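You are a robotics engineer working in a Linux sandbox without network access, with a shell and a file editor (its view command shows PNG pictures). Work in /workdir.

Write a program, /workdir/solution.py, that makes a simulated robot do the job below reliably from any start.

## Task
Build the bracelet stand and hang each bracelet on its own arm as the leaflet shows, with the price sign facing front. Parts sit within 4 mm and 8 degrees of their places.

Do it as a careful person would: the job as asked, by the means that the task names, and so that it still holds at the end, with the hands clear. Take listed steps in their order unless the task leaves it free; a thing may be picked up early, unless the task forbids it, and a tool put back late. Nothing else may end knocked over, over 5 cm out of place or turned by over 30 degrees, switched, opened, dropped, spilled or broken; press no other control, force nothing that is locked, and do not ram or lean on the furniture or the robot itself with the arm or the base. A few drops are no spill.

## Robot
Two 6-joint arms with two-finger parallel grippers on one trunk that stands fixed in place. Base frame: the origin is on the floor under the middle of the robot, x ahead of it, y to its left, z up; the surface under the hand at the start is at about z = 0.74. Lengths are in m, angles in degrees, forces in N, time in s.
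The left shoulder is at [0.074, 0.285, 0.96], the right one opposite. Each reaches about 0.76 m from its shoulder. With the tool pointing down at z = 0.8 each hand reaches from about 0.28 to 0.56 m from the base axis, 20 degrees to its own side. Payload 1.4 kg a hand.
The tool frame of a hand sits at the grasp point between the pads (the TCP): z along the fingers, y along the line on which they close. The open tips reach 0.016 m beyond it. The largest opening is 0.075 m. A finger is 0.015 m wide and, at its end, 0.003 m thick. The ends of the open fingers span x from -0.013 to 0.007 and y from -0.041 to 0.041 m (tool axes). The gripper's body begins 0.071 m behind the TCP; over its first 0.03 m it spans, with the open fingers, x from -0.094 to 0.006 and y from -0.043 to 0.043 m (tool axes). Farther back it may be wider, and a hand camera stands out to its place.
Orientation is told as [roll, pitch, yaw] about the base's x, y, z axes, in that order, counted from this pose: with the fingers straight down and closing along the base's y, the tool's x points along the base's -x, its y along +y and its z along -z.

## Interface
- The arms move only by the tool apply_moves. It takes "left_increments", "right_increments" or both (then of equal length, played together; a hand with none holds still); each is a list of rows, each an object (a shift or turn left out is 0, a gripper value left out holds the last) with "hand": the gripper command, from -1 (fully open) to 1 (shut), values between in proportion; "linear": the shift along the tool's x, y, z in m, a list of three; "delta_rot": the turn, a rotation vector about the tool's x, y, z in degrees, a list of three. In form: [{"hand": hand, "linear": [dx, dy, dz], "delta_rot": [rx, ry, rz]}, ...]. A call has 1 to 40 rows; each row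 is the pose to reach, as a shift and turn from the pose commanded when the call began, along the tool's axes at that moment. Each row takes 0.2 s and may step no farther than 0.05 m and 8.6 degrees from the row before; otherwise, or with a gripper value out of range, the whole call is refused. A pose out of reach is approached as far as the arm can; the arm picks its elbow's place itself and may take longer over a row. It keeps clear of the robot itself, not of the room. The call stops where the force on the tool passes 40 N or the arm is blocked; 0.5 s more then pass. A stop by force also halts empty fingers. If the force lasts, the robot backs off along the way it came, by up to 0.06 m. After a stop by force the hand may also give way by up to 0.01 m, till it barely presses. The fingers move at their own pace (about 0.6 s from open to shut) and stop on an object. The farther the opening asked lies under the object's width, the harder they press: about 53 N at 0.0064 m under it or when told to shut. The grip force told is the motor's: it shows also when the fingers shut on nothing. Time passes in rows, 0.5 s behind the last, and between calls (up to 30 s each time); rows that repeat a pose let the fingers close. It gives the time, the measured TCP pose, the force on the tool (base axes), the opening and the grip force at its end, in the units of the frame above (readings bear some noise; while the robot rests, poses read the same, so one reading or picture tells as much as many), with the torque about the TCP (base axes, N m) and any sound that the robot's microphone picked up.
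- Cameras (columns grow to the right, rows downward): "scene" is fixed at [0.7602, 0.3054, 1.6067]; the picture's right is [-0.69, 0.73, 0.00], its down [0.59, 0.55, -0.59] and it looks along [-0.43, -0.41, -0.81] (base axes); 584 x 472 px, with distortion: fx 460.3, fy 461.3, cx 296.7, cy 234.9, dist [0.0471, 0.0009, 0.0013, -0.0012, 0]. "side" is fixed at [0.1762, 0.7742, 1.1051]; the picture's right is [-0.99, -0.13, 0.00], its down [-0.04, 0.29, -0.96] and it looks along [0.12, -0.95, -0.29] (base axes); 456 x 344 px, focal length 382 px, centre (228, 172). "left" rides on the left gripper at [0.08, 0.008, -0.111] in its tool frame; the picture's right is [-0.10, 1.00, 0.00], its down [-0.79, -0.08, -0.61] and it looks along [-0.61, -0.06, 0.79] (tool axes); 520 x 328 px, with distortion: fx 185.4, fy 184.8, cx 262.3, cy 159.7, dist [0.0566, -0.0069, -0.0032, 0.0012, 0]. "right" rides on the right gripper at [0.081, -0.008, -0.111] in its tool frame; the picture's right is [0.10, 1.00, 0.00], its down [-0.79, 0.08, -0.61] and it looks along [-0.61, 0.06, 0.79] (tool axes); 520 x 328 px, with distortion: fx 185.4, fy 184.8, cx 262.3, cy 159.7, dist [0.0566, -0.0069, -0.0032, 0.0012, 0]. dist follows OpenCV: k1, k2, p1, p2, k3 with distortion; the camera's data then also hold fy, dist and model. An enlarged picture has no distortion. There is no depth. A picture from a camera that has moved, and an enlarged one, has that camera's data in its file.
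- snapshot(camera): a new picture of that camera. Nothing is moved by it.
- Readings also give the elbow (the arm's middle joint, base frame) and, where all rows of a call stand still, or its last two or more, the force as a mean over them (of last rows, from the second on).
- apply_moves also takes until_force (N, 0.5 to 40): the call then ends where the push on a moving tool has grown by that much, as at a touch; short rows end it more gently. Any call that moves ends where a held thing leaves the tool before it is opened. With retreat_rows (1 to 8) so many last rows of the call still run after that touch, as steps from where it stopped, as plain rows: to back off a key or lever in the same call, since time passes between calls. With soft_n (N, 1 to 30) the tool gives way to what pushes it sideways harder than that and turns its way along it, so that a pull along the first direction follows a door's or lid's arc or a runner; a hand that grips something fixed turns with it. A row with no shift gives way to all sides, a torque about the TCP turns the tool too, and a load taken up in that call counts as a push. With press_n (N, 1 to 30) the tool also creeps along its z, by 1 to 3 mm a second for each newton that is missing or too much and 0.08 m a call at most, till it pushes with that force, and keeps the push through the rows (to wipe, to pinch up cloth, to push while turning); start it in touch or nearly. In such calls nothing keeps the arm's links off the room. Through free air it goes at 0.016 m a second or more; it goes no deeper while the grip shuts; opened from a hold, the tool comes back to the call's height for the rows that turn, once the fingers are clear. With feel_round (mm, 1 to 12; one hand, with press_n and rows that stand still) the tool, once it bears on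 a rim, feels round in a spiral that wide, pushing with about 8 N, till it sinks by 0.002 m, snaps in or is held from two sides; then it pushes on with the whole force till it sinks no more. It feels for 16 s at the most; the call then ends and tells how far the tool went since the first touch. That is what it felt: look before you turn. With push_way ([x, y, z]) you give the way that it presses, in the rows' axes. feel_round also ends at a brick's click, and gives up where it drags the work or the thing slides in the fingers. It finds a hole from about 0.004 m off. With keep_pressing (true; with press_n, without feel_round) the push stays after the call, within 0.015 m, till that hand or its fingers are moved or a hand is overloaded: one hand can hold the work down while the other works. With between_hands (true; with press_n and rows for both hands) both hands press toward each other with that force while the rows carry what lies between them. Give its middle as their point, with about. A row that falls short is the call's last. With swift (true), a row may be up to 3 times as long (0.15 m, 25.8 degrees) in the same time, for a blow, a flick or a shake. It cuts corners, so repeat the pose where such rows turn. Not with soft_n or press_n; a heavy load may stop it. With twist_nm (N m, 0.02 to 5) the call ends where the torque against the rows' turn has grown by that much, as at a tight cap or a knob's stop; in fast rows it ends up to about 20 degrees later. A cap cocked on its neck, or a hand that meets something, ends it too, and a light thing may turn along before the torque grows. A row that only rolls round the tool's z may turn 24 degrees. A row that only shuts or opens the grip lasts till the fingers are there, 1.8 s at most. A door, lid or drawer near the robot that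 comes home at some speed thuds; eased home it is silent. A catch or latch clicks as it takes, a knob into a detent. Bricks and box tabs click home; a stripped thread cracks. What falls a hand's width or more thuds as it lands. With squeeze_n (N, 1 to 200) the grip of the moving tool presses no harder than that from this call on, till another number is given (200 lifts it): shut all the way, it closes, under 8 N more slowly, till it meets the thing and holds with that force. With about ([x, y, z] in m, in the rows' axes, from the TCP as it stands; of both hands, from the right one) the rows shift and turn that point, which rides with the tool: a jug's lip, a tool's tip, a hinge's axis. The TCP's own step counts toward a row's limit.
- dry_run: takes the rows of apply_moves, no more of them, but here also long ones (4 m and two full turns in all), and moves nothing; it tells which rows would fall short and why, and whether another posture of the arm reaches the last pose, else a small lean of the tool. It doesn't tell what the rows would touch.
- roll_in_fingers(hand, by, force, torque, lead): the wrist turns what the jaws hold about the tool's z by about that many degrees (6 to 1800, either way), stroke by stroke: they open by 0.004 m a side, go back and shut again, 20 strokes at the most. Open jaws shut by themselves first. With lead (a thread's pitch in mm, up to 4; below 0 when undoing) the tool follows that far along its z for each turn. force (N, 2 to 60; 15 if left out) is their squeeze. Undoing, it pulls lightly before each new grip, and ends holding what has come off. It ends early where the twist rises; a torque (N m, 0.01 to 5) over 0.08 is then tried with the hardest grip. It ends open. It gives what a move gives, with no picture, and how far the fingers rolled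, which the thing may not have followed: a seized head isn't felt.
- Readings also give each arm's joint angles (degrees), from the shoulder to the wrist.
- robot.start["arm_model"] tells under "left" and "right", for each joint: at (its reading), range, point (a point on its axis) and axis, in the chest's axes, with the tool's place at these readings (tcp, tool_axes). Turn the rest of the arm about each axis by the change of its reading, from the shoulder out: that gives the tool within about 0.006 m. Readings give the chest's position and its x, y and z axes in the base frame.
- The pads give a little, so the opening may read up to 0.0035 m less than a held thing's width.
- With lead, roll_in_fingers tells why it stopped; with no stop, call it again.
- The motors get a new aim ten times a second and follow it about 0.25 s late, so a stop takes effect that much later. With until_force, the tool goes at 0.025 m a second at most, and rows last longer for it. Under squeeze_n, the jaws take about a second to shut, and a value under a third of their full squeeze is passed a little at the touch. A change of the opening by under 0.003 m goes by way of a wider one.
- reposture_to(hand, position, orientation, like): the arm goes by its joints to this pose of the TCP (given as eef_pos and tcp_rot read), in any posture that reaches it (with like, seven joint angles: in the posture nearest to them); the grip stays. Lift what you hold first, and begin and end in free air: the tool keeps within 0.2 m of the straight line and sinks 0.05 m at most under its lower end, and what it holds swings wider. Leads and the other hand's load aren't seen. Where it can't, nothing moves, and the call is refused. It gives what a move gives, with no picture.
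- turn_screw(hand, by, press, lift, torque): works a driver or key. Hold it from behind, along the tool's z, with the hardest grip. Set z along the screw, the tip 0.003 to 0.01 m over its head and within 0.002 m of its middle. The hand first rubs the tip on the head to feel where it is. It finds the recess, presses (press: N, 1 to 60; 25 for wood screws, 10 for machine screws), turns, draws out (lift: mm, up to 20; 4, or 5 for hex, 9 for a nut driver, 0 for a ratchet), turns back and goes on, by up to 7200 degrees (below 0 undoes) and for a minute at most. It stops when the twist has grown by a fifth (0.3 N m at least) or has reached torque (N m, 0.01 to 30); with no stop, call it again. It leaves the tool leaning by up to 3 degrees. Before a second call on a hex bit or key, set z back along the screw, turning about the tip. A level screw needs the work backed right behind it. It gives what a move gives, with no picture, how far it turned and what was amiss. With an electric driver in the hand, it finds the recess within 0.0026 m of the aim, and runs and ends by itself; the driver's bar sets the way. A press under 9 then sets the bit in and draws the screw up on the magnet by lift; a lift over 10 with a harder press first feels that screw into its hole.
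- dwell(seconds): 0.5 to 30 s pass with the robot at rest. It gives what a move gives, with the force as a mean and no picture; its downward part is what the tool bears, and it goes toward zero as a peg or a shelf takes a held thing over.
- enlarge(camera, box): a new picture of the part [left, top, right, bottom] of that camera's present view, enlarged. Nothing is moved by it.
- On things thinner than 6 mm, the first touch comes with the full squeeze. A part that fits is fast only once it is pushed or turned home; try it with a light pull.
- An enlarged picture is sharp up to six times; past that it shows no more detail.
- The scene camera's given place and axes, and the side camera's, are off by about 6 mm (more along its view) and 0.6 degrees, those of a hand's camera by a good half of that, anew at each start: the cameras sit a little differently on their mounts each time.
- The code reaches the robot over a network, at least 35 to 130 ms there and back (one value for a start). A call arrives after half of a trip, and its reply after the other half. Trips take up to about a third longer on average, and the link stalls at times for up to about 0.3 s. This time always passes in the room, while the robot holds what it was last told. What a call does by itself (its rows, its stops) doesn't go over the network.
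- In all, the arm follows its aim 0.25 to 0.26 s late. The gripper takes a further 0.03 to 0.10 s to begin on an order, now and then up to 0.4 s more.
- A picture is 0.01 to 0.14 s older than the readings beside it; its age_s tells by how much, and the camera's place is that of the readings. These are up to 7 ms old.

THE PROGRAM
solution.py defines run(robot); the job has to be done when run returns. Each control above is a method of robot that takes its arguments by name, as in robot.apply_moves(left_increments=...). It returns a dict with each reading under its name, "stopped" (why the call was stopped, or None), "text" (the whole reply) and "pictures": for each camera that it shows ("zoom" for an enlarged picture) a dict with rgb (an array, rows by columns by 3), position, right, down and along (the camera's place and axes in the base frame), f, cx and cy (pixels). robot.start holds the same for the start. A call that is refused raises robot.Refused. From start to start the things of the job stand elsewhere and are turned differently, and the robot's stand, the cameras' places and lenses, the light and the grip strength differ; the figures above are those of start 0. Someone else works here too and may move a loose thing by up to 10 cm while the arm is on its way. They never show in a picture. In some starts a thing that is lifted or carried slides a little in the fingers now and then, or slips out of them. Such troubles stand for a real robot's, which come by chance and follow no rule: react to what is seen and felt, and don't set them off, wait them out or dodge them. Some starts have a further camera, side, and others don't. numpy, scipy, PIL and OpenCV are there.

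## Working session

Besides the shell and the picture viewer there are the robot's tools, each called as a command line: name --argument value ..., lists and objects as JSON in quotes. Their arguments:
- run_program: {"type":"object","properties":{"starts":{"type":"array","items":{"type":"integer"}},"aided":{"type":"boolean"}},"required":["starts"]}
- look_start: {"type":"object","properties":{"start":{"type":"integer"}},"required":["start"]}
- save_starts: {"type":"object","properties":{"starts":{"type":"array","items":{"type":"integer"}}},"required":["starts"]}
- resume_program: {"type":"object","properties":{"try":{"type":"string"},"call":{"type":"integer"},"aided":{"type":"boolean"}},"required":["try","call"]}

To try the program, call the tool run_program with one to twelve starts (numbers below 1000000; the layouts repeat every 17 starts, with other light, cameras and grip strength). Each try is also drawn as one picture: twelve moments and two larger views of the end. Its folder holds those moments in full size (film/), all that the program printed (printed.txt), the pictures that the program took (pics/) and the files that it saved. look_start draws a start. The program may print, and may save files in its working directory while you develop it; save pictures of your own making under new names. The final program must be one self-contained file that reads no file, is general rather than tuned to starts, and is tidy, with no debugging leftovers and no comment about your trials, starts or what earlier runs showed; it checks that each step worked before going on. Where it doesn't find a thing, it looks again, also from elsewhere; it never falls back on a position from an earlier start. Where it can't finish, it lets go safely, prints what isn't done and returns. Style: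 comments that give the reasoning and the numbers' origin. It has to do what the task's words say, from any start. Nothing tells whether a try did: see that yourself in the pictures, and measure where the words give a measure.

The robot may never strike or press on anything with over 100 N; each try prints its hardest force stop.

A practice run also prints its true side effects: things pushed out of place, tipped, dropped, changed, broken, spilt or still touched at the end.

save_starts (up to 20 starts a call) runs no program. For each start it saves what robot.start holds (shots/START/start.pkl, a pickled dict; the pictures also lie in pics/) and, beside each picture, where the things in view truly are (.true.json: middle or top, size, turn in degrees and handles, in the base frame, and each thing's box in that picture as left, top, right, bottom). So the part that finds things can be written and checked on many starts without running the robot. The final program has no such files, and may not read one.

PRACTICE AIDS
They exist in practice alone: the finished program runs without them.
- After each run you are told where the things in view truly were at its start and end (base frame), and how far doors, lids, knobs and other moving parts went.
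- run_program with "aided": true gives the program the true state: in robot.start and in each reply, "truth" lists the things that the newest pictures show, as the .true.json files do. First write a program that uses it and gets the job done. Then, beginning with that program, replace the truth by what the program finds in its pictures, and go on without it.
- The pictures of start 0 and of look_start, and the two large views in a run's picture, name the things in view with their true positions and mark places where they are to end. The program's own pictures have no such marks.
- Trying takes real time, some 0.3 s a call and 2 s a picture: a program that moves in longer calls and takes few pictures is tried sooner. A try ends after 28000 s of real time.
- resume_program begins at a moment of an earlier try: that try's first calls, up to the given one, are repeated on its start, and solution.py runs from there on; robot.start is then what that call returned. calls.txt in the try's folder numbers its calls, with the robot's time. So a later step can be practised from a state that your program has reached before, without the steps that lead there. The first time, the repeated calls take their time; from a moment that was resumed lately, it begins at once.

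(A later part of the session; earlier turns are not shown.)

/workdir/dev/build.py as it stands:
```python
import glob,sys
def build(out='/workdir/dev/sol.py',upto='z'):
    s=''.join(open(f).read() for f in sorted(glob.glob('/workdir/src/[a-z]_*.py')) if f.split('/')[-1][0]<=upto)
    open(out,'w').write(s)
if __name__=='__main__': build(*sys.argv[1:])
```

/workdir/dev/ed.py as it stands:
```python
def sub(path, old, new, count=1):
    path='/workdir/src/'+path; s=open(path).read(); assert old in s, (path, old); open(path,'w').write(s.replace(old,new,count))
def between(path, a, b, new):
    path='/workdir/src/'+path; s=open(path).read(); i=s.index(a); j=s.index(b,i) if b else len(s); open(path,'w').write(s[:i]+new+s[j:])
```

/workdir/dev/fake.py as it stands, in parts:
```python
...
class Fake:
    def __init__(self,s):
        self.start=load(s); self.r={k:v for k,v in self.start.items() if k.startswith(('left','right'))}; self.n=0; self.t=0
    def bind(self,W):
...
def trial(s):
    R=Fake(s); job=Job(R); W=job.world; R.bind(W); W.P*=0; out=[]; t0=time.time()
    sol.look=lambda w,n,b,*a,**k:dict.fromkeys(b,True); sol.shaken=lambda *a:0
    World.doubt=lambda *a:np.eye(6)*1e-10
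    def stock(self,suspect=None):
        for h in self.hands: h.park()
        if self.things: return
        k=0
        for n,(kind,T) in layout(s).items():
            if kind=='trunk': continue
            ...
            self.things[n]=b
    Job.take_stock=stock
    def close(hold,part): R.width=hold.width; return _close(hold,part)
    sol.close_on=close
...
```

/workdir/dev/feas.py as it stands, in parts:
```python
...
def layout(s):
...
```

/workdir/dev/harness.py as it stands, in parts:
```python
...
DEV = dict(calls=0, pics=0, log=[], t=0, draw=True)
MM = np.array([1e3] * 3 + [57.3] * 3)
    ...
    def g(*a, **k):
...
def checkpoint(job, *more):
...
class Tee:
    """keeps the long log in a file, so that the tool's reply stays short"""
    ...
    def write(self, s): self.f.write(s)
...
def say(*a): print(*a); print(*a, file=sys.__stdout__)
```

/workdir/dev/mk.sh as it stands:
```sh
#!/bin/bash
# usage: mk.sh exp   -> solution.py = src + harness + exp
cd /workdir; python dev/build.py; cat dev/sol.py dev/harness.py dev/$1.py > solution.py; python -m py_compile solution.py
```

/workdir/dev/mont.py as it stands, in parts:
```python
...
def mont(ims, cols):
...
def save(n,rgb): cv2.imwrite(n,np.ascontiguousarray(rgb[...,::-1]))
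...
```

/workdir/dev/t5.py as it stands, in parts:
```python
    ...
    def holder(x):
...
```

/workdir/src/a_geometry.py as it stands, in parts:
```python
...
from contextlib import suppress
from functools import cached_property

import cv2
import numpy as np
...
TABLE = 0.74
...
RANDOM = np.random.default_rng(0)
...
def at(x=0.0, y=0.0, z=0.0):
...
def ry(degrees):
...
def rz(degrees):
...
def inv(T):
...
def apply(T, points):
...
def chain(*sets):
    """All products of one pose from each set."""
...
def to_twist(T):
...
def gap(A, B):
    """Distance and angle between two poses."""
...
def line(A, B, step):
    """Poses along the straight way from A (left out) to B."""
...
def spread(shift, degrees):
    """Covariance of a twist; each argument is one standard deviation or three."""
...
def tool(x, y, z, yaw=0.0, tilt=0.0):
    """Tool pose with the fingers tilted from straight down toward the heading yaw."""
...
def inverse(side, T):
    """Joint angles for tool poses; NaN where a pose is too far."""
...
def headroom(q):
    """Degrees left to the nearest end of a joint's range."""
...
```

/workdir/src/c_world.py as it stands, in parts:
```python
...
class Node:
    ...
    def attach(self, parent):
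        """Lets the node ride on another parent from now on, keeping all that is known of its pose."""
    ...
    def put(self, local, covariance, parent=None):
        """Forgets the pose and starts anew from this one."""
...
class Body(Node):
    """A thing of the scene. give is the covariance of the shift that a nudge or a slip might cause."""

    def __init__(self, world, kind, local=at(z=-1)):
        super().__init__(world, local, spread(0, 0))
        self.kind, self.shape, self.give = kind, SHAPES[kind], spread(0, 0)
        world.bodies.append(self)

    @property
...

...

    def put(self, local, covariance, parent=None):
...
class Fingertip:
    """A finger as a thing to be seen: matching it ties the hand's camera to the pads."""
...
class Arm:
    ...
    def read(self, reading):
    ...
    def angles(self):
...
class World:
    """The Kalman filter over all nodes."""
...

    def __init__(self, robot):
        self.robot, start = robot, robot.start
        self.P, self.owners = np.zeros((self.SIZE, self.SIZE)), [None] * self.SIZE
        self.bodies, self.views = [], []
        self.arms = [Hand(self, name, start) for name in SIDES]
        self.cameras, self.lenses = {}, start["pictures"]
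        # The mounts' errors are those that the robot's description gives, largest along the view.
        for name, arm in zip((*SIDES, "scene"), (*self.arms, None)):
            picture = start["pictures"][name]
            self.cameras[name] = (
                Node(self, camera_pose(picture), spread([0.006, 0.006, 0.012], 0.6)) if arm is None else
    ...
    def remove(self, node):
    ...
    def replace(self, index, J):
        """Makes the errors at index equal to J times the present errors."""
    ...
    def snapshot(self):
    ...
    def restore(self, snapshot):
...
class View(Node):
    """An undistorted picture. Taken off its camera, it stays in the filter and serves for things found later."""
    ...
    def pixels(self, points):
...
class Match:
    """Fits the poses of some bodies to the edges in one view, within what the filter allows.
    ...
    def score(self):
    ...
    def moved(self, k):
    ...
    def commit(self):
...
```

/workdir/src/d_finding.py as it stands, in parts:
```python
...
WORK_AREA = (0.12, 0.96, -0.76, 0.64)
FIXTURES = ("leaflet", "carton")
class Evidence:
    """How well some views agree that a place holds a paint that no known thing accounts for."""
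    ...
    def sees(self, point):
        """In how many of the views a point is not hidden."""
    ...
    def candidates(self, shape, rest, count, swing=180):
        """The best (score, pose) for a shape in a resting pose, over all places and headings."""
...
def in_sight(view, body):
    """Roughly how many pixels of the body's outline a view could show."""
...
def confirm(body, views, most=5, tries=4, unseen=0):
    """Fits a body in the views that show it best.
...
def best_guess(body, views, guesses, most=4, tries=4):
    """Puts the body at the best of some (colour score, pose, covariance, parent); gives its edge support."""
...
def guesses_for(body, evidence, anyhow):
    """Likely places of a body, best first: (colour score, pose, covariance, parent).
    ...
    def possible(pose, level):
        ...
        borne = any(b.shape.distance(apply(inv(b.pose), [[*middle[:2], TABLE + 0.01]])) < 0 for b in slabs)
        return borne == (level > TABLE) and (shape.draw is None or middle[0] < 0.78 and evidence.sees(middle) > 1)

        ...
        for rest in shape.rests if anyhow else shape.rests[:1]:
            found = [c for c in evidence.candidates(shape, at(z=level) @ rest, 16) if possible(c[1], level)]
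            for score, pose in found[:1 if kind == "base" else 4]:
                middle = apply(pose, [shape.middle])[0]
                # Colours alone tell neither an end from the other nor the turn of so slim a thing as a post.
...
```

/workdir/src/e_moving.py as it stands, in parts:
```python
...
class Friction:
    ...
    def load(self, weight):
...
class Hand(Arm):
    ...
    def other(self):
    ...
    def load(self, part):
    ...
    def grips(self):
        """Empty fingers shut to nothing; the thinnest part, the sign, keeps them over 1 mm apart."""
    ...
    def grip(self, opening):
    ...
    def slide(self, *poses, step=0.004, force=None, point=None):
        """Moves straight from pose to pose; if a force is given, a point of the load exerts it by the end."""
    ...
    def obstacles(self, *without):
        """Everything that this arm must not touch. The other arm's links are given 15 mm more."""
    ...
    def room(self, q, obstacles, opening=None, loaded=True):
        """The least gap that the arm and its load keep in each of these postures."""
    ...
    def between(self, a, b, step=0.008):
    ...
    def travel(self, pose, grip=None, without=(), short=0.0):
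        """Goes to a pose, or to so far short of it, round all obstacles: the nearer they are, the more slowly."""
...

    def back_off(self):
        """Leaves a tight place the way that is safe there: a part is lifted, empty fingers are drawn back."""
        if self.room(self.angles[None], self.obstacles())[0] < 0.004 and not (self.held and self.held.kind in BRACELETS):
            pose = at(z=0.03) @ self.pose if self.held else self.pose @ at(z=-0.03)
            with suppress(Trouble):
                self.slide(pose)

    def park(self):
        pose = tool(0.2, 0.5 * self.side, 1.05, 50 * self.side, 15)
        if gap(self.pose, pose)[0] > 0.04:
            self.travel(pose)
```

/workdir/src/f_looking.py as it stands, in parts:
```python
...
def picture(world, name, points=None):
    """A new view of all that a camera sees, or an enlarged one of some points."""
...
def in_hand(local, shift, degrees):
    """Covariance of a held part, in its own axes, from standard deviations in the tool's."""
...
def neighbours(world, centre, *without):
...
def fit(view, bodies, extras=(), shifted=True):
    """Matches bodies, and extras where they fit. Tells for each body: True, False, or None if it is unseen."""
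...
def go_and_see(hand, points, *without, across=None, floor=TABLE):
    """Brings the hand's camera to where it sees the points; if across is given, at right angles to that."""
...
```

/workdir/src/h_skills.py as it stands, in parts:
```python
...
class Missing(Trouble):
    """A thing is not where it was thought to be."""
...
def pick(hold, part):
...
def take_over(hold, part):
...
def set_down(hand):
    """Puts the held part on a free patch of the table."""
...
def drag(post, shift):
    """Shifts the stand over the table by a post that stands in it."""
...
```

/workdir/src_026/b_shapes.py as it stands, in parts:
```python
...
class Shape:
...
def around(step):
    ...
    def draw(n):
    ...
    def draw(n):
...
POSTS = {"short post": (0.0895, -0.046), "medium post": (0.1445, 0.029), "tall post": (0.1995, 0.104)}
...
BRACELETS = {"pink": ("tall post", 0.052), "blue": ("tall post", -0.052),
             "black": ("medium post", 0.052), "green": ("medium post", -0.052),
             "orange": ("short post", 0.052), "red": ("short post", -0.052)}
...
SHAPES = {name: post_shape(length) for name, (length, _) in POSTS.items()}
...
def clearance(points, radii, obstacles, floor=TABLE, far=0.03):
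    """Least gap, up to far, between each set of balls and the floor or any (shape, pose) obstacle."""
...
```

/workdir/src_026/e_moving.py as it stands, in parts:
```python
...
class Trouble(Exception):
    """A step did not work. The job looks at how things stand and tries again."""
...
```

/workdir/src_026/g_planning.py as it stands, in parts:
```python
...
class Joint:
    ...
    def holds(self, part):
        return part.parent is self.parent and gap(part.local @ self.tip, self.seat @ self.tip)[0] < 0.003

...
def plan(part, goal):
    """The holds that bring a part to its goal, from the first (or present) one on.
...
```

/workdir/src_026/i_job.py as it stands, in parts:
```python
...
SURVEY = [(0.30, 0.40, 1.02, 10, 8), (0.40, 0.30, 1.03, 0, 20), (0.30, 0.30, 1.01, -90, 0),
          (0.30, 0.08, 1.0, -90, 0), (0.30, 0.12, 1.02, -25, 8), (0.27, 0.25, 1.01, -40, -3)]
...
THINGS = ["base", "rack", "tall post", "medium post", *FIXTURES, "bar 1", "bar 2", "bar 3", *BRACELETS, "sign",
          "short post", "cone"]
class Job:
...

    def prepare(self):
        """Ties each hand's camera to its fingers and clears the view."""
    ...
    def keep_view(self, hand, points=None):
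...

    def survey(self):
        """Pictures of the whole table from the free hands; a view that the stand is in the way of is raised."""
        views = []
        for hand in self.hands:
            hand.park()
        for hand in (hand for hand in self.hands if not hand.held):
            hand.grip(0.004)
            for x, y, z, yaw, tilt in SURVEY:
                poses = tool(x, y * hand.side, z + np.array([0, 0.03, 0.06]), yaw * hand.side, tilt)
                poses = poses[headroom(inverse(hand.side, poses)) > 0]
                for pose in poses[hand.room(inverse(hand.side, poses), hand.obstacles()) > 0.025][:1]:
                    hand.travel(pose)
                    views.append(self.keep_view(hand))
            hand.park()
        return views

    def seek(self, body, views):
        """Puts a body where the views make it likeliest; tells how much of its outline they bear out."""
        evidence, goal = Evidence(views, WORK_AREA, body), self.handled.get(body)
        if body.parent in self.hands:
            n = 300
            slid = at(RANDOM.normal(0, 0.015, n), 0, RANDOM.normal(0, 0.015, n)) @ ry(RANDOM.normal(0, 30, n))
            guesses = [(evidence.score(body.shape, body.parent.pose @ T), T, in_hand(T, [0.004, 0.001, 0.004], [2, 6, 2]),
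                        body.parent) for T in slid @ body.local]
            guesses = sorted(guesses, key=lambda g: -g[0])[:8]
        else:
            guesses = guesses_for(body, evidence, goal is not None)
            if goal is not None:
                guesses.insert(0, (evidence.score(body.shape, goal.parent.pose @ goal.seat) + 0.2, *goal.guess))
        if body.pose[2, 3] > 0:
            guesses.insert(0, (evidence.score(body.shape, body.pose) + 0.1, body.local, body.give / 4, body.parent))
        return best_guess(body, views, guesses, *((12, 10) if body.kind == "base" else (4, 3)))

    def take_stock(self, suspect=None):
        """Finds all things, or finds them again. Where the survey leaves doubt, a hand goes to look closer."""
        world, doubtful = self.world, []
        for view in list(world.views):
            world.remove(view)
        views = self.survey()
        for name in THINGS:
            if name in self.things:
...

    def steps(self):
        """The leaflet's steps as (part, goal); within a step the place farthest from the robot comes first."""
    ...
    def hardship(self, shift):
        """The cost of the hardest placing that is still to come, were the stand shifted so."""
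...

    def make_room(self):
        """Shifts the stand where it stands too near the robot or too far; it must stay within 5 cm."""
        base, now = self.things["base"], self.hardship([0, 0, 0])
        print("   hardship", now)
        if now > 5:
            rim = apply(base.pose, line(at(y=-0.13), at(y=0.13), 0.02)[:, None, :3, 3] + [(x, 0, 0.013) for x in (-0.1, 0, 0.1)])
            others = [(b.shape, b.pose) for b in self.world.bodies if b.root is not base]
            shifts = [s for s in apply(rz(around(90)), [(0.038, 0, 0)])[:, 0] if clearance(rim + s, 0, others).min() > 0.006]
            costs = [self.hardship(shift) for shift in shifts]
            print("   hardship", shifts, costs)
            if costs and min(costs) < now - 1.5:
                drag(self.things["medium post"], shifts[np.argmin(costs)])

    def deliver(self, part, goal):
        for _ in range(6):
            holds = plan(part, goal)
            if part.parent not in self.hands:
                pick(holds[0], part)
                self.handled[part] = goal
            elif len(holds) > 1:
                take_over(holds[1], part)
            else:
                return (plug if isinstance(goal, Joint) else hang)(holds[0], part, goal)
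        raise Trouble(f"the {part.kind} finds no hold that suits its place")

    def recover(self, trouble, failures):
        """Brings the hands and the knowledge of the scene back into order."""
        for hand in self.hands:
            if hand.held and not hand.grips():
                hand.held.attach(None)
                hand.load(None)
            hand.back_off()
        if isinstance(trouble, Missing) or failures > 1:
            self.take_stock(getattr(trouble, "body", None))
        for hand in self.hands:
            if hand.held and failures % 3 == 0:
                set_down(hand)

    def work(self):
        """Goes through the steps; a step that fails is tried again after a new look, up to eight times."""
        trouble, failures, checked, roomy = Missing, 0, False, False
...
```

```bash
cd /workdir; cat > /tmp/e2.py <<'EOF'
import sys; sys.path.insert(0,'/workdir/dev')
from ed import *
sub('c_world.py','''    def __init__(self, world, kind, local=at(z=-1)):
        super().__init__(world, local, spread(0, 0))
        self.kind, self.shape, self.give = kind, SHAPES[kind], spread(0, 0)
        world.bodies.append(self)
''','''    # A body whose place is not known is kept far overhead, out of sight and out of the way.
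    NOWHERE = at(z=10)

    def __init__(self, world, kind, local=NOWHERE):
        super().__init__(world, local, spread(0, 0))
        self.kind, self.shape, self.give = kind, SHAPES[kind], spread(0, 0)
        world.bodies.append(self)

    @property
    def lost(self):
        return self.pose[2, 3] > 5

    @property
    def bears(self):
        return any(b.parent is self for b in self.world.bodies)
''')
sub('c_world.py','''might cause."""

    # A body''','''might cause."""
    # A body''')
sub('g_planning.py','''        return part.parent is self.parent and gap(part.local @ self.tip, self.seat @ self.tip)[0] < 0.003''',
'''        return part.parent is self.parent and (part.bears or gap(part.local @ self.tip, self.seat @ self.tip)[0] < 0.003)''')
between('e_moving.py','    def back_off(','    def park(','''    def back_off(self):
        """Leaves a tight place the way that is safe there: a part is lifted, other things are let go of."""
        if self.held and not self.grips():
            self.held.put(Body.NOWHERE, spread(0, 0))
            self.load(None)
        if not self.held and self.grips() and self.grip_force > 10:
            self.grip(self.opening + 0.014)
        if self.room(self.angles[None], self.obstacles())[0] < 0.004 and not (self.held and self.held.kind in BRACELETS):
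            with suppress(Trouble):
                self.slide(at(z=0.03) @ self.pose if self.held else self.pose @ at(z=-0.03))

''')
between('i_job.py','    def __init__(self, robot):','    def prepare(','''    def __init__(self, robot):
        self.world = World(robot)
        self.hands = self.world.arms
        self.things = {name: Body(self.world, name.rstrip(" 123")) for name in THINGS}
        self.slots = {self.things[colour]: Body(self.world, "slot") for colour in BRACELETS}
        # The parts that have been handled, with the goals where they may be found.
        self.handled = {}
        self.surveyed = self.roomy = False

''')
between('i_job.py','    def survey(','    def steps(','''    def survey(self):
        """Pictures of the whole table from the free hands, each time from somewhat different places."""
        views = []
        for hand in self.hands:
            hand.park()
        for hand in (hand for hand in self.hands if not hand.held):
            hand.grip(0.004)
            for x, y, z, yaw, tilt in SURVEY + self.surveyed * RANDOM.normal(0, [0.01, 0.02, 0, 8, 3], (len(SURVEY), 5)):
                # A view that the stand is in the way of is raised.
                poses = tool(x, y * hand.side, z + np.array([0, 0.03, 0.06]), yaw * hand.side, tilt)
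                q = inverse(hand.side, poses)
                for pose in poses[(headroom(q) > 0) & (hand.room(np.nan_to_num(q), hand.obstacles()) > 0.025)][:1]:
                    with suppress(Trouble):
                        hand.travel(pose)
                        views.append(self.keep_view(hand))
            hand.park()
        return views

    def stands(self, body, views):
        """Whether nothing in the views speaks against where a body is thought to be."""
        if body.lost:
            return False
        # A post that bears a bar is hard to see, but cannot have moved without it.
        if body.kind in FIXTURES or body.parent in self.hands or body.kind in POSTS and body.bears:
            return True
        before = self.world.snapshot()
        if confirm(body, views, unseen=1) > (0.55 if body.kind in BRACELETS else 0.7):
            return True
        self.world.restore(before)
        return False

    def guesses(self, body, views, trust):
        """Where a body may be; its present place gets a bonus of trust."""
        evidence, goal = Evidence(views, WORK_AREA, body), self.handled.get(body)
        if body.parent in self.hands:
            n = 300
            slid = at(RANDOM.normal(0, 0.015, n), 0, RANDOM.normal(0, 0.015, n)) @ ry(RANDOM.normal(0, 30, n))
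            guesses = [(evidence.score(body.shape, body.parent.pose @ T), T, in_hand(T, [0.004, 0.001, 0.004], [2, 6, 2]),
                        body.parent) for T in slid @ body.local]
            guesses = sorted(guesses, key=lambda g: -g[0])[:8]
        else:
            guesses = guesses_for(body, evidence, goal is not None or not body.lost)
            if goal is not None:
                guesses.insert(0, (evidence.score(body.shape, goal.parent.pose @ goal.seat) + 0.2, *goal.guess))
        if not body.lost:
            guesses.insert(0, (evidence.score(body.shape, body.pose) + trust, body.local, body.give / 4, body.parent))
        return guesses

    def seek(self, body, views, trust):
        """Puts a body where the views make it likeliest; tells whether they bear that out well."""
        before, give = body.pose, body.give
        support = best_guess(body, views, self.guesses(body, views, trust), *((12, 10) if body.kind == "base" else (4, 3)))
        stayed = gap(before, body.pose)[0] < 0.008
        if stayed:
            body.give = give
        if body in self.slots and body not in self.handled and not body.lost:
            # A bracelet that has not been handled stands in a slot of a holder.
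            T = body.pose
            self.slots[body].local = at(T[0, 3], T[1, 3], TABLE) @ rz(np.degrees(np.arctan2(-T[0, 1], T[1, 1])))
        print("   seek", body.kind, "%.2f" % support, body.pose[:3, 3] * 1e3, stayed)
        return support > (0.55 if stayed and self.surveyed else 0.73)

    def look_closer(self, body, views, trust):
        """Takes a hand to the likeliest places of a body in turn, till one is borne out."""
        visited = []
        while len(visited) < 4 and len(views) < 30:
            poses = [pose if parent is None else parent.pose @ pose for _, pose, _, parent in self.guesses(body, views, 0)]
            poses = [body.pose] * (not body.lost) + poses
            poses = [pose for pose in poses if all(gap(pose, place)[0] > 0.05 for place in visited)] + poses
            if not poses:
                return
            visited.append(poses[0])
            spots = apply(poses[0], [p for _, p in body.shape.spots])
            for hand in sorted((h for h in self.hands if not h.held), key=lambda h: -h.side * spots[0, 1]):
                hand.other.park()
                if go_and_see(hand, spots, body, floor=TABLE + 0.1):
                    views.append(self.keep_view(hand))
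                    fit(views[-1], [], neighbours(self.world, spots.mean(0), body))
                    if self.seek(body, views, trust):
                        return
                    break

    def take_stock(self, suspect=None):
        """Finds all things, or those again that are no longer where they were."""
        world, doubtful = self.world, []
        for view in list(world.views):
            world.remove(view)
        views = self.survey()
        for name, body in self.things.items():
            if body is suspect or not self.stands(body, views):
                # Small things have look-alikes in the clutter, so it takes more to believe that they have moved.
                trust = 0.4 if body is not suspect and body.shape.draw else 0.1
                if not self.seek(body, views, trust) and name not in FIXTURES:
                    doubtful.append((body, views, trust))
            if name == "medium post" and not self.surveyed:
                # The large things, now known, tie the fixed camera to the hands.
                views.append(picture(world, "scene"))
                match = Match(views[-1], [b for b in world.bodies if not b.lost] or [body], 8)
                if match.score > 0.6:
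                    match.commit()
        for doubt in doubtful:
            self.look_closer(*doubt)
        for view in views:
            world.remove(view)
        self.surveyed = True

''')
between('i_job.py','    def make_room(',None,'''    def make_room(self):
        """Shifts the stand where it stands too near the robot or too far; it must stay within 5 cm."""
        base, now = self.things["base"], self.hardship([0, 0, 0])
        print("   hardship", now)
        if now > 5:
            rim = apply(base.pose, line(at(y=-0.13), at(y=0.13), 0.02)[:, None, :3, 3] + [(x, 0, 0.013) for x in (-0.1, 0, 0.1)])
            others = [(b.shape, b.pose) for b in self.world.bodies if b.root is not base]
            shifts = [s for s in apply(rz(around(90)), [(0.038, 0, 0)])[:, 0] if clearance(rim + s, 0, others).min() > 0.006]
            costs = [self.hardship(shift) for shift in shifts]
            print("   hardship", shifts, costs)
            if costs and min(costs) < now - 1.5:
                drag(self.things["medium post"], shifts[np.argmin(costs)])
        self.roomy = True

    def deliver(self, part, goal):
        if part.lost or goal.parent.lost:
            raise Missing(part if part.lost else goal.parent, "has not been found")
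        for hand in self.hands:
            if hand.held not in (None, part):
                set_down(hand)
        for _ in range(6):
            holds = plan(part, goal)
            if part.parent not in self.hands:
                self.handled[part] = goal
                pick(holds[0], part)
            elif len(holds) > 1:
                take_over(holds[1], part)
            else:
                return (plug if isinstance(goal, Joint) else hang)(holds[0], part, goal)
        raise Trouble(f"the {part.kind} finds no hold that suits its place")

    def recover(self, trouble, failures):
        """Brings the hands and the knowledge of the scene back into order."""
        for hand in self.hands:
            hand.back_off()
        if isinstance(trouble, Missing) or failures > 1:
            self.take_stock(getattr(trouble, "body", None))
        # A hold that has failed three times is given up for a new one.
        for hand in self.hands:
            if hand.held and failures % 3 == 0:
                set_down(hand)

    def work(self):
        """Goes through the steps till a last survey finds them all done, or till eight tries in a row fail."""
        trouble, failures = None, 0
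        for _ in range(50):
            try:
                if trouble:
                    self.recover(trouble, failures)
                if not self.surveyed:
                    self.prepare()
                if not (self.surveyed and self.undone()):
                    self.take_stock()
                if not self.undone():
                    return
                if not self.roomy and self.undone()[0][0].kind not in POSTS:
                    self.make_room()
                self.deliver(*self.undone()[0])
                trouble, failures = None, 0
            except Trouble as error:
                print("Trying again:", error)
                trouble, failures = error, failures + 1
                if failures == 8:
                    return

    def leave(self):
        """Puts down what is still held and takes the hands clear, with three tries for each."""
        for hand in self.hands * 3:
            with suppress(Trouble):
                hand.back_off()
                if hand.held:
                    set_down(hand)
                hand.park()


def run(robot):
    job = Job(robot)
    job.work()
    job.leave()
    undone = [part.kind + " bracelet" * (part.kind in BRACELETS) for part, _ in job.undone()]
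    print("Not in place: " + ", ".join(undone) if undone else "The stand is built and the bracelets hang on it.")
''')
EOF
python /tmp/e2.py; python dev/build.py; grep -n "handled" src/*.py
```

```text
src/i_job.py:22:        # The parts that have been handled, with the goals where they may be found.
src/i_job.py:23:        self.handled = {}
src/i_job.py:77:        evidence, goal = Evidence(views, WORK_AREA, body), self.handled.get(body)
src/i_job.py:99:        if body in self.slots and body not in self.handled and not body.lost:
src/i_job.py:100:            # A bracelet that has not been handled stands in a slot of a holder.
src/i_job.py:207:                self.handled[part] = goal
```

```bash
cd /workdir; cat > /tmp/e3.py <<'EOF'
import sys; sys.path.insert(0,'/workdir/dev')
from ed import *
sub('i_job.py','guesses_for(body, evidence, goal is not None or not body.lost)','guesses_for(body, evidence, self.surveyed)')
sub('i_job.py','''                self.handled[part] = goal
                pick(holds[0], part)
''','''                pick(holds[0], part)
                self.handled[part] = goal
''')
sub('i_job.py','''        if body in self.slots and body not in self.handled and not body.lost:
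            # A bracelet that has not been handled stands in a slot of a holder.
            T = body.pose
''','''        T = body.pose
        if body in self.slots and abs(T[2, 3] - TABLE - body.shape.rests[0, 2, 3]) < 0.005:
            # A bracelet that stands upright is in a slot of a holder.
''')
s=open('/workdir/dev/fake.py').read()
a=s.index("        if self.things: return"); b=s.index("    Job.take_stock=stock")
s=s[:a]+'''        if self.surveyed: return
        k=0; self.surveyed=True; slots=list(self.slots.values())
        for n,(kind,T) in layout(s).items():
            if kind=='trunk': continue
            if kind=='bar': k+=1; n=f'bar {k}'
            (slots.pop() if kind=='slot' else self.things[n]).local=T
    Job.prepare=lambda self:0
'''+s[b:]
s=s.replace("    def __init__(self,s):\n        self.start","    class Refused(Exception): pass\n    def __init__(self,s):\n        self.start").replace("        job.work()","        job.work(); job.leave()")
open('/workdir/dev/fake.py','w').write(s)
EOF
python /tmp/e3.py; python dev/build.py; cat > dev/t39.py <<'EOF'
from dbg import *
from feas import layout
import time,sys,io,contextlib
def trial(s):
    job=Job(type('R',(),dict(start=load(s)))); W=job.world; t0=time.time()
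    def sv():
        i=0; V=[]
        for h,k,r,p in survey(s):
            for a in W.arms: a.read(r)
            if k in('open','shut'):
                v=View(W,h,p); arm=W.cameras[h].parent; m=Match(v,[Fingertip(arm,1),Fingertip(arm,-1)],6,.8)
                if m.score>.55: m.commit()
                W.remove(v)
            elif k=='view':
                if i%7!=1: V.append(View(W,h,p)); V[-1].attach(None)
                i+=1
        return V
    job.survey=sv; doubt=[]; job.look_closer=lambda b,*a:doubt.append(b.kind)
    pic=dict(load(s)['pictures']['scene']); 
    K=np.array([[pic['f'],0,pic['cx']],[0,pic['fy'],pic['cy']],[0,0,1]]); K2=K.copy(); K2[1,1]=K2[0,0]
    pic['rgb']=cv2.undistort(pic['rgb'],K,np.array(pic['dist']),None,K2)
    sol.picture=lambda w,n:View(w,n,pic)
    with contextlib.redirect_stdout(io.StringIO()): job.take_stock()
    L=layout(s); fix=L['base'][1]@inv(job.things['base'].pose); out=[]
    for n,b in job.things.items():
        c=[T for k,T in L.values() if k==b.kind]
        if c:
            d,a=gap(chain(np.array(c),b.shape.turns),fix@b.pose); i=np.argmin(d+a/1000)
            if d[i]>.012 or a[i]>8: out.append(f'{n} {d[i]*1e3:.0f}/{a[i]:.0f}')
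    print(s,'base %.0f/%.0f'%tuple(np.array(gap(L['base'][1],job.things['base'].pose))*[1e3,1]),out,'doubt',doubt,'%.0fs'%(time.time()-t0),flush=True)
for s in sys.argv[1:]: trial(int(s))
EOF
cd dev; export OMP_NUM_THREADS=1 OPENBLAS_NUM_THREADS=1; (python t39.py 0 1 2 3 4 5 6 7 8 > /tmp/a.txt 2>&1 &  python t39.py 9 10 11 12 13 14 15 16 > /tmp/b.txt 2>&1; wait); cat /tmp/a.txt /tmp/b.txt
```

```text
0 base 12/2 ['cone 233/2'] doubt ['bar', 'cone'] 10s
1 base 9/0 [] doubt ['orange'] 9s
2 base 13/1 [] doubt [] 9s
3 base 2/0 [] doubt [] 10s
4 base 11/0 [] doubt [] 10s
5 base 10/1 ['cone 243/1'] doubt ['cone'] 9s
6 base 5/0 [] doubt ['pink', 'blue', 'red'] 11s
7 base 3/0 ['orange 4/10', 'red 5/9'] doubt [] 9s
8 base 8/1 [] doubt [] 9s
9 base 4/0 [] doubt [] 10s
10 base 13/2 [] doubt ['green'] 10s
11 base 7/1 [] doubt [] 9s
12 base 7/1 [] doubt [] 9s
13 base 7/0 ['orange 2/9'] doubt [] 10s
14 base 10/0 ['black 277/72'] doubt ['black'] 10s
15 base 12/0 [] doubt [] 11s
16 base 9/0 [] doubt [] 10s
```

```bash
cd /workdir/dev; export OMP_NUM_THREADS=1 OPENBLAS_NUM_THREADS=1; cat > t40.py <<'EOF'
import sys; args=sys.argv[1:]; sys.argv=sys.argv[:1]
from t39 import *
import t39
ims=[]
_seek=Job.seek
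for a in args:
    s,kind=a.split(':'); s=int(s)
    def seek(self,body,views,trust):
        if body.kind==kind:
            L=layout(s); T=self.things['base'].pose@inv(L['base'][1])@[T for k,T in L.values() if k==kind][0]
            E=Evidence(views,WORK_AREA,body); o=sys.__stdout__
            print('truth',T[:3,3],'score %.2f'%E.score(body.shape,T),'sees',E.sees(apply(T,[body.shape.middle])[0]),file=o)
            for g in self.guesses(body,views,trust): print('  %.2f'%g[0],g[1][:3,3],g[3] and g[3].kind,E.sees(apply(g[1],[body.shape.middle])[0]),file=o)
            snap=self.world.snapshot(); body.local=T
            for v in sorted(views,key=lambda v:-in_sight(v,body))[:4]:
                u=v.pixels(apply(inv(v.pose),[T[:3,3]]))[0].astype(int); im=draw(v,[body],3); im=np.pad(im,((150,150),(200,200),(0,0)))
                ims.append(im[u[1]*3:u[1]*3+300,u[0]*3:u[0]*3+400])
            self.world.restore(snap)
        return _seek(self,body,views,trust)
    Job.seek=seek; trial(s)
save('../v/a.png',mont(ims,4))
EOF
python t40.py 0:cone 5:cone 14:black
```

```text
truth [ 0.31 -0.55  0.74] score 0.30 sees 4
  0.33 [ 0.25 -0.38  0.74] None 2
  0.32 [ 0.63 -0.55  0.74] None 3
  0.32 [ 0.24 -0.32  0.74] None 4
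  0.24 [ 0.07 -0.07  0.01] rack 4
0 base 12/2 ['cone 233/2'] doubt ['bar', 'cone'] 13s
truth [ 0.62 -0.42  0.74] score 0.33 sees 3
  0.45 [ 0.32 -0.44  0.74] None 4
  0.36 [ 0.62 -0.42  0.74] None 3
  0.35 [ 0.76 -0.11  0.74] None 3
  0.33 [ 0.39 -0.33  0.74] None 4
  0.23 [ 0.07 -0.07  0.01] rack 6
5 base 12/1 [] doubt [] 11s
truth [ 0.42 -0.22  0.79] score 0.55 sees 7
  0.65 [ 0.16 -0.38  0.79] None 2
  0.63 [ 0.16 -0.29  0.79] None 2
  0.61 [ 0.16 -0.33  0.79] None 3
  0.50 [ 0.42 -0.22  0.79] None 7
14 base 9/1 [] doubt ['blue'] 11s
```

View /workdir/v/a.png

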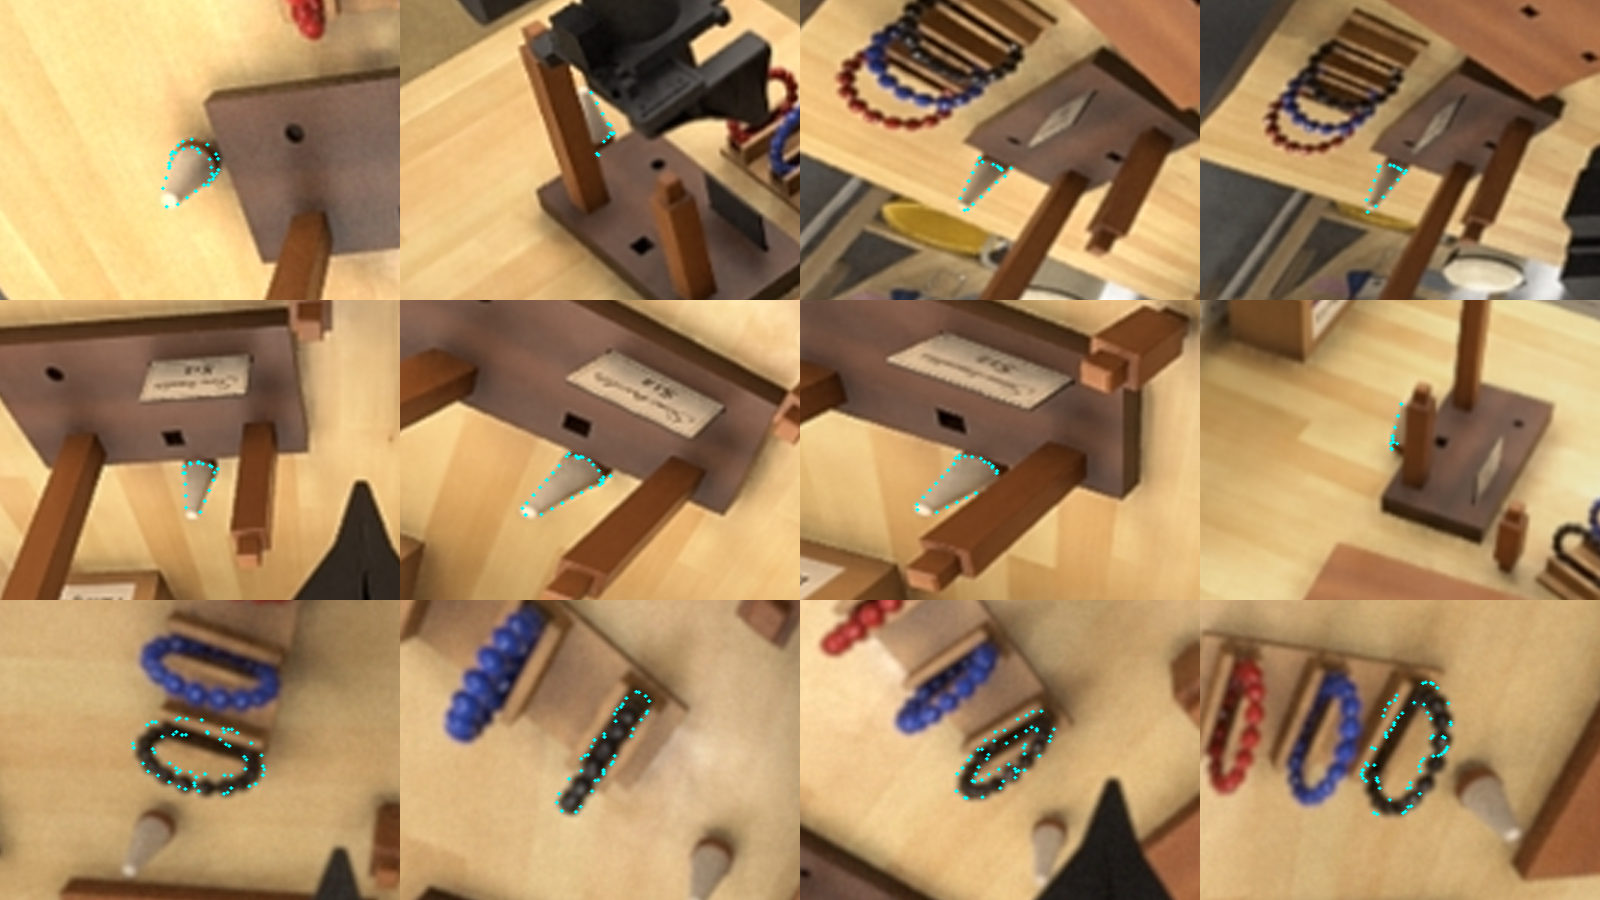

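```bash
cd /workdir; cat > /tmp/e4.py <<'EOF'
import sys; sys.path.insert(0,'/workdir/dev')
from ed import *
sub('d_finding.py','''            found = [c for c in evidence.candidates(shape, at(z=level) @ rest, 16) if possible(c[1], level)]
            for score, pose in found[:1 if kind == "base" else 4]:
''','''            found = (c for c in evidence.candidates(shape, at(z=level) @ rest, 80) if possible(c[1], level))
            for score, pose in islice(found, {"base": 1, "rack": 3}.get(kind, 8)):
''')
sub('d_finding.py','middle[0] < 0.78 and','0.18 < middle[0] < 0.78 and')
sub('d_finding.py','[:14]','[:16]')
sub('a_geometry.py','from functools import cached_property\n','from functools import cached_property\nfrom itertools import islice\n')
EOF
python /tmp/e4.py; python dev/build.py; cd dev; export OMP_NUM_THREADS=1 OPENBLAS_NUM_THREADS=1; (python t39.py 0 1 2 3 4 5 6 7 8 > /tmp/a.txt 2>&1 &  python t39.py 9 10 11 12 13 14 15 16 > /tmp/b.txt 2>&1; wait); cat /tmp/a.txt /tmp/b.txt; (python fake.py 3 > /tmp/a.txt 2>&1 &  python fake.py 5 > /tmp/b.txt 2>&1; wait); tail -5 /tmp/a.txt /tmp/b.txt
```

```text
0 base 12/2 [] doubt ['bar'] 12s
1 base 11/0 [] doubt [] 9s
2 base 13/1 [] doubt [] 10s
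3 base 2/0 [] doubt [] 10s
4 base 12/0 [] doubt [] 10s
5 base 12/1 [] doubt [] 10s
6 base 6/0 [] doubt ['blue'] 11s
7 base 2/0 [] doubt [] 10s
8 base 8/1 [] doubt [] 10s
9 base 4/0 [] doubt [] 11s
10 base 12/2 [] doubt ['pink'] 10s
11 base 7/1 [] doubt ['red'] 10s
12 base 6/1 [] doubt [] 9s
13 base 5/0 [] doubt [] 10s
14 base 9/0 [] doubt [] 10s
15 base 12/0 [] doubt [] 10s
16 base 9/0 ['red 3/10'] doubt ['red'] 10stail: option used in invalid context -- 5
```

```bash
cd /workdir; tail -n 5 /tmp/a.txt; tail -n 5 /tmp/b.txt; cat > dev/exp3.py <<'EOF'
_deliver=Job.deliver
def deliver(self,part,goal):
    checkpoint(self); c=DEV['calls']; _deliver(self,part,goal)
    print('DONE',part.kind,DEV['calls']-c,to_twist(inv(goal.seat)@part.local)*MM); DEV['sum'].append(f"{part.kind.split()[0]}:{DEV['calls']-c}")
Job.deliver=deliver
_recover=Job.recover
def recover(self,trouble,failures):
    DEV['sum'].append(f"[c{DEV['calls']} p{DEV['pics']} {trouble}]"); print('RECOVER',DEV['calls'],trouble); checkpoint(self,str(trouble),getattr(trouble,'body',None),failures); _recover(self,trouble,failures)
Job.recover=recover
_call2=World.call
def call2(self,control,**a):
    if DEV['calls']>DEV.get('cap',1200) or time.time()-DEV['t0']>3600: raise RuntimeError('cap')
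    return _call2(self,control,**a)
World.call=call2
_run=run
def run(robot):
    DEV['robot']=robot; sys.stdout=Tee(); DEV['sum']=[]; DEV['t0']=time.time()
    try: _run(robot)
    except Exception as e:
        import traceback; say('cap' if str(e)=='cap' else traceback.format_exc()[-700:])
    say(' '.join(DEV['sum']),'| calls',DEV['calls'],'cpu %.0f'%time.process_time(),'real %.0f'%(time.time()-DEV['t0']))
EOF
bash dev/mk.sh exp3
```

```text
3  | undone 0 calls 192 dry 4 t 689 cpu 62
5 take_over:bar | undone 0 calls 199 dry 2 t 711 cpu 54
```

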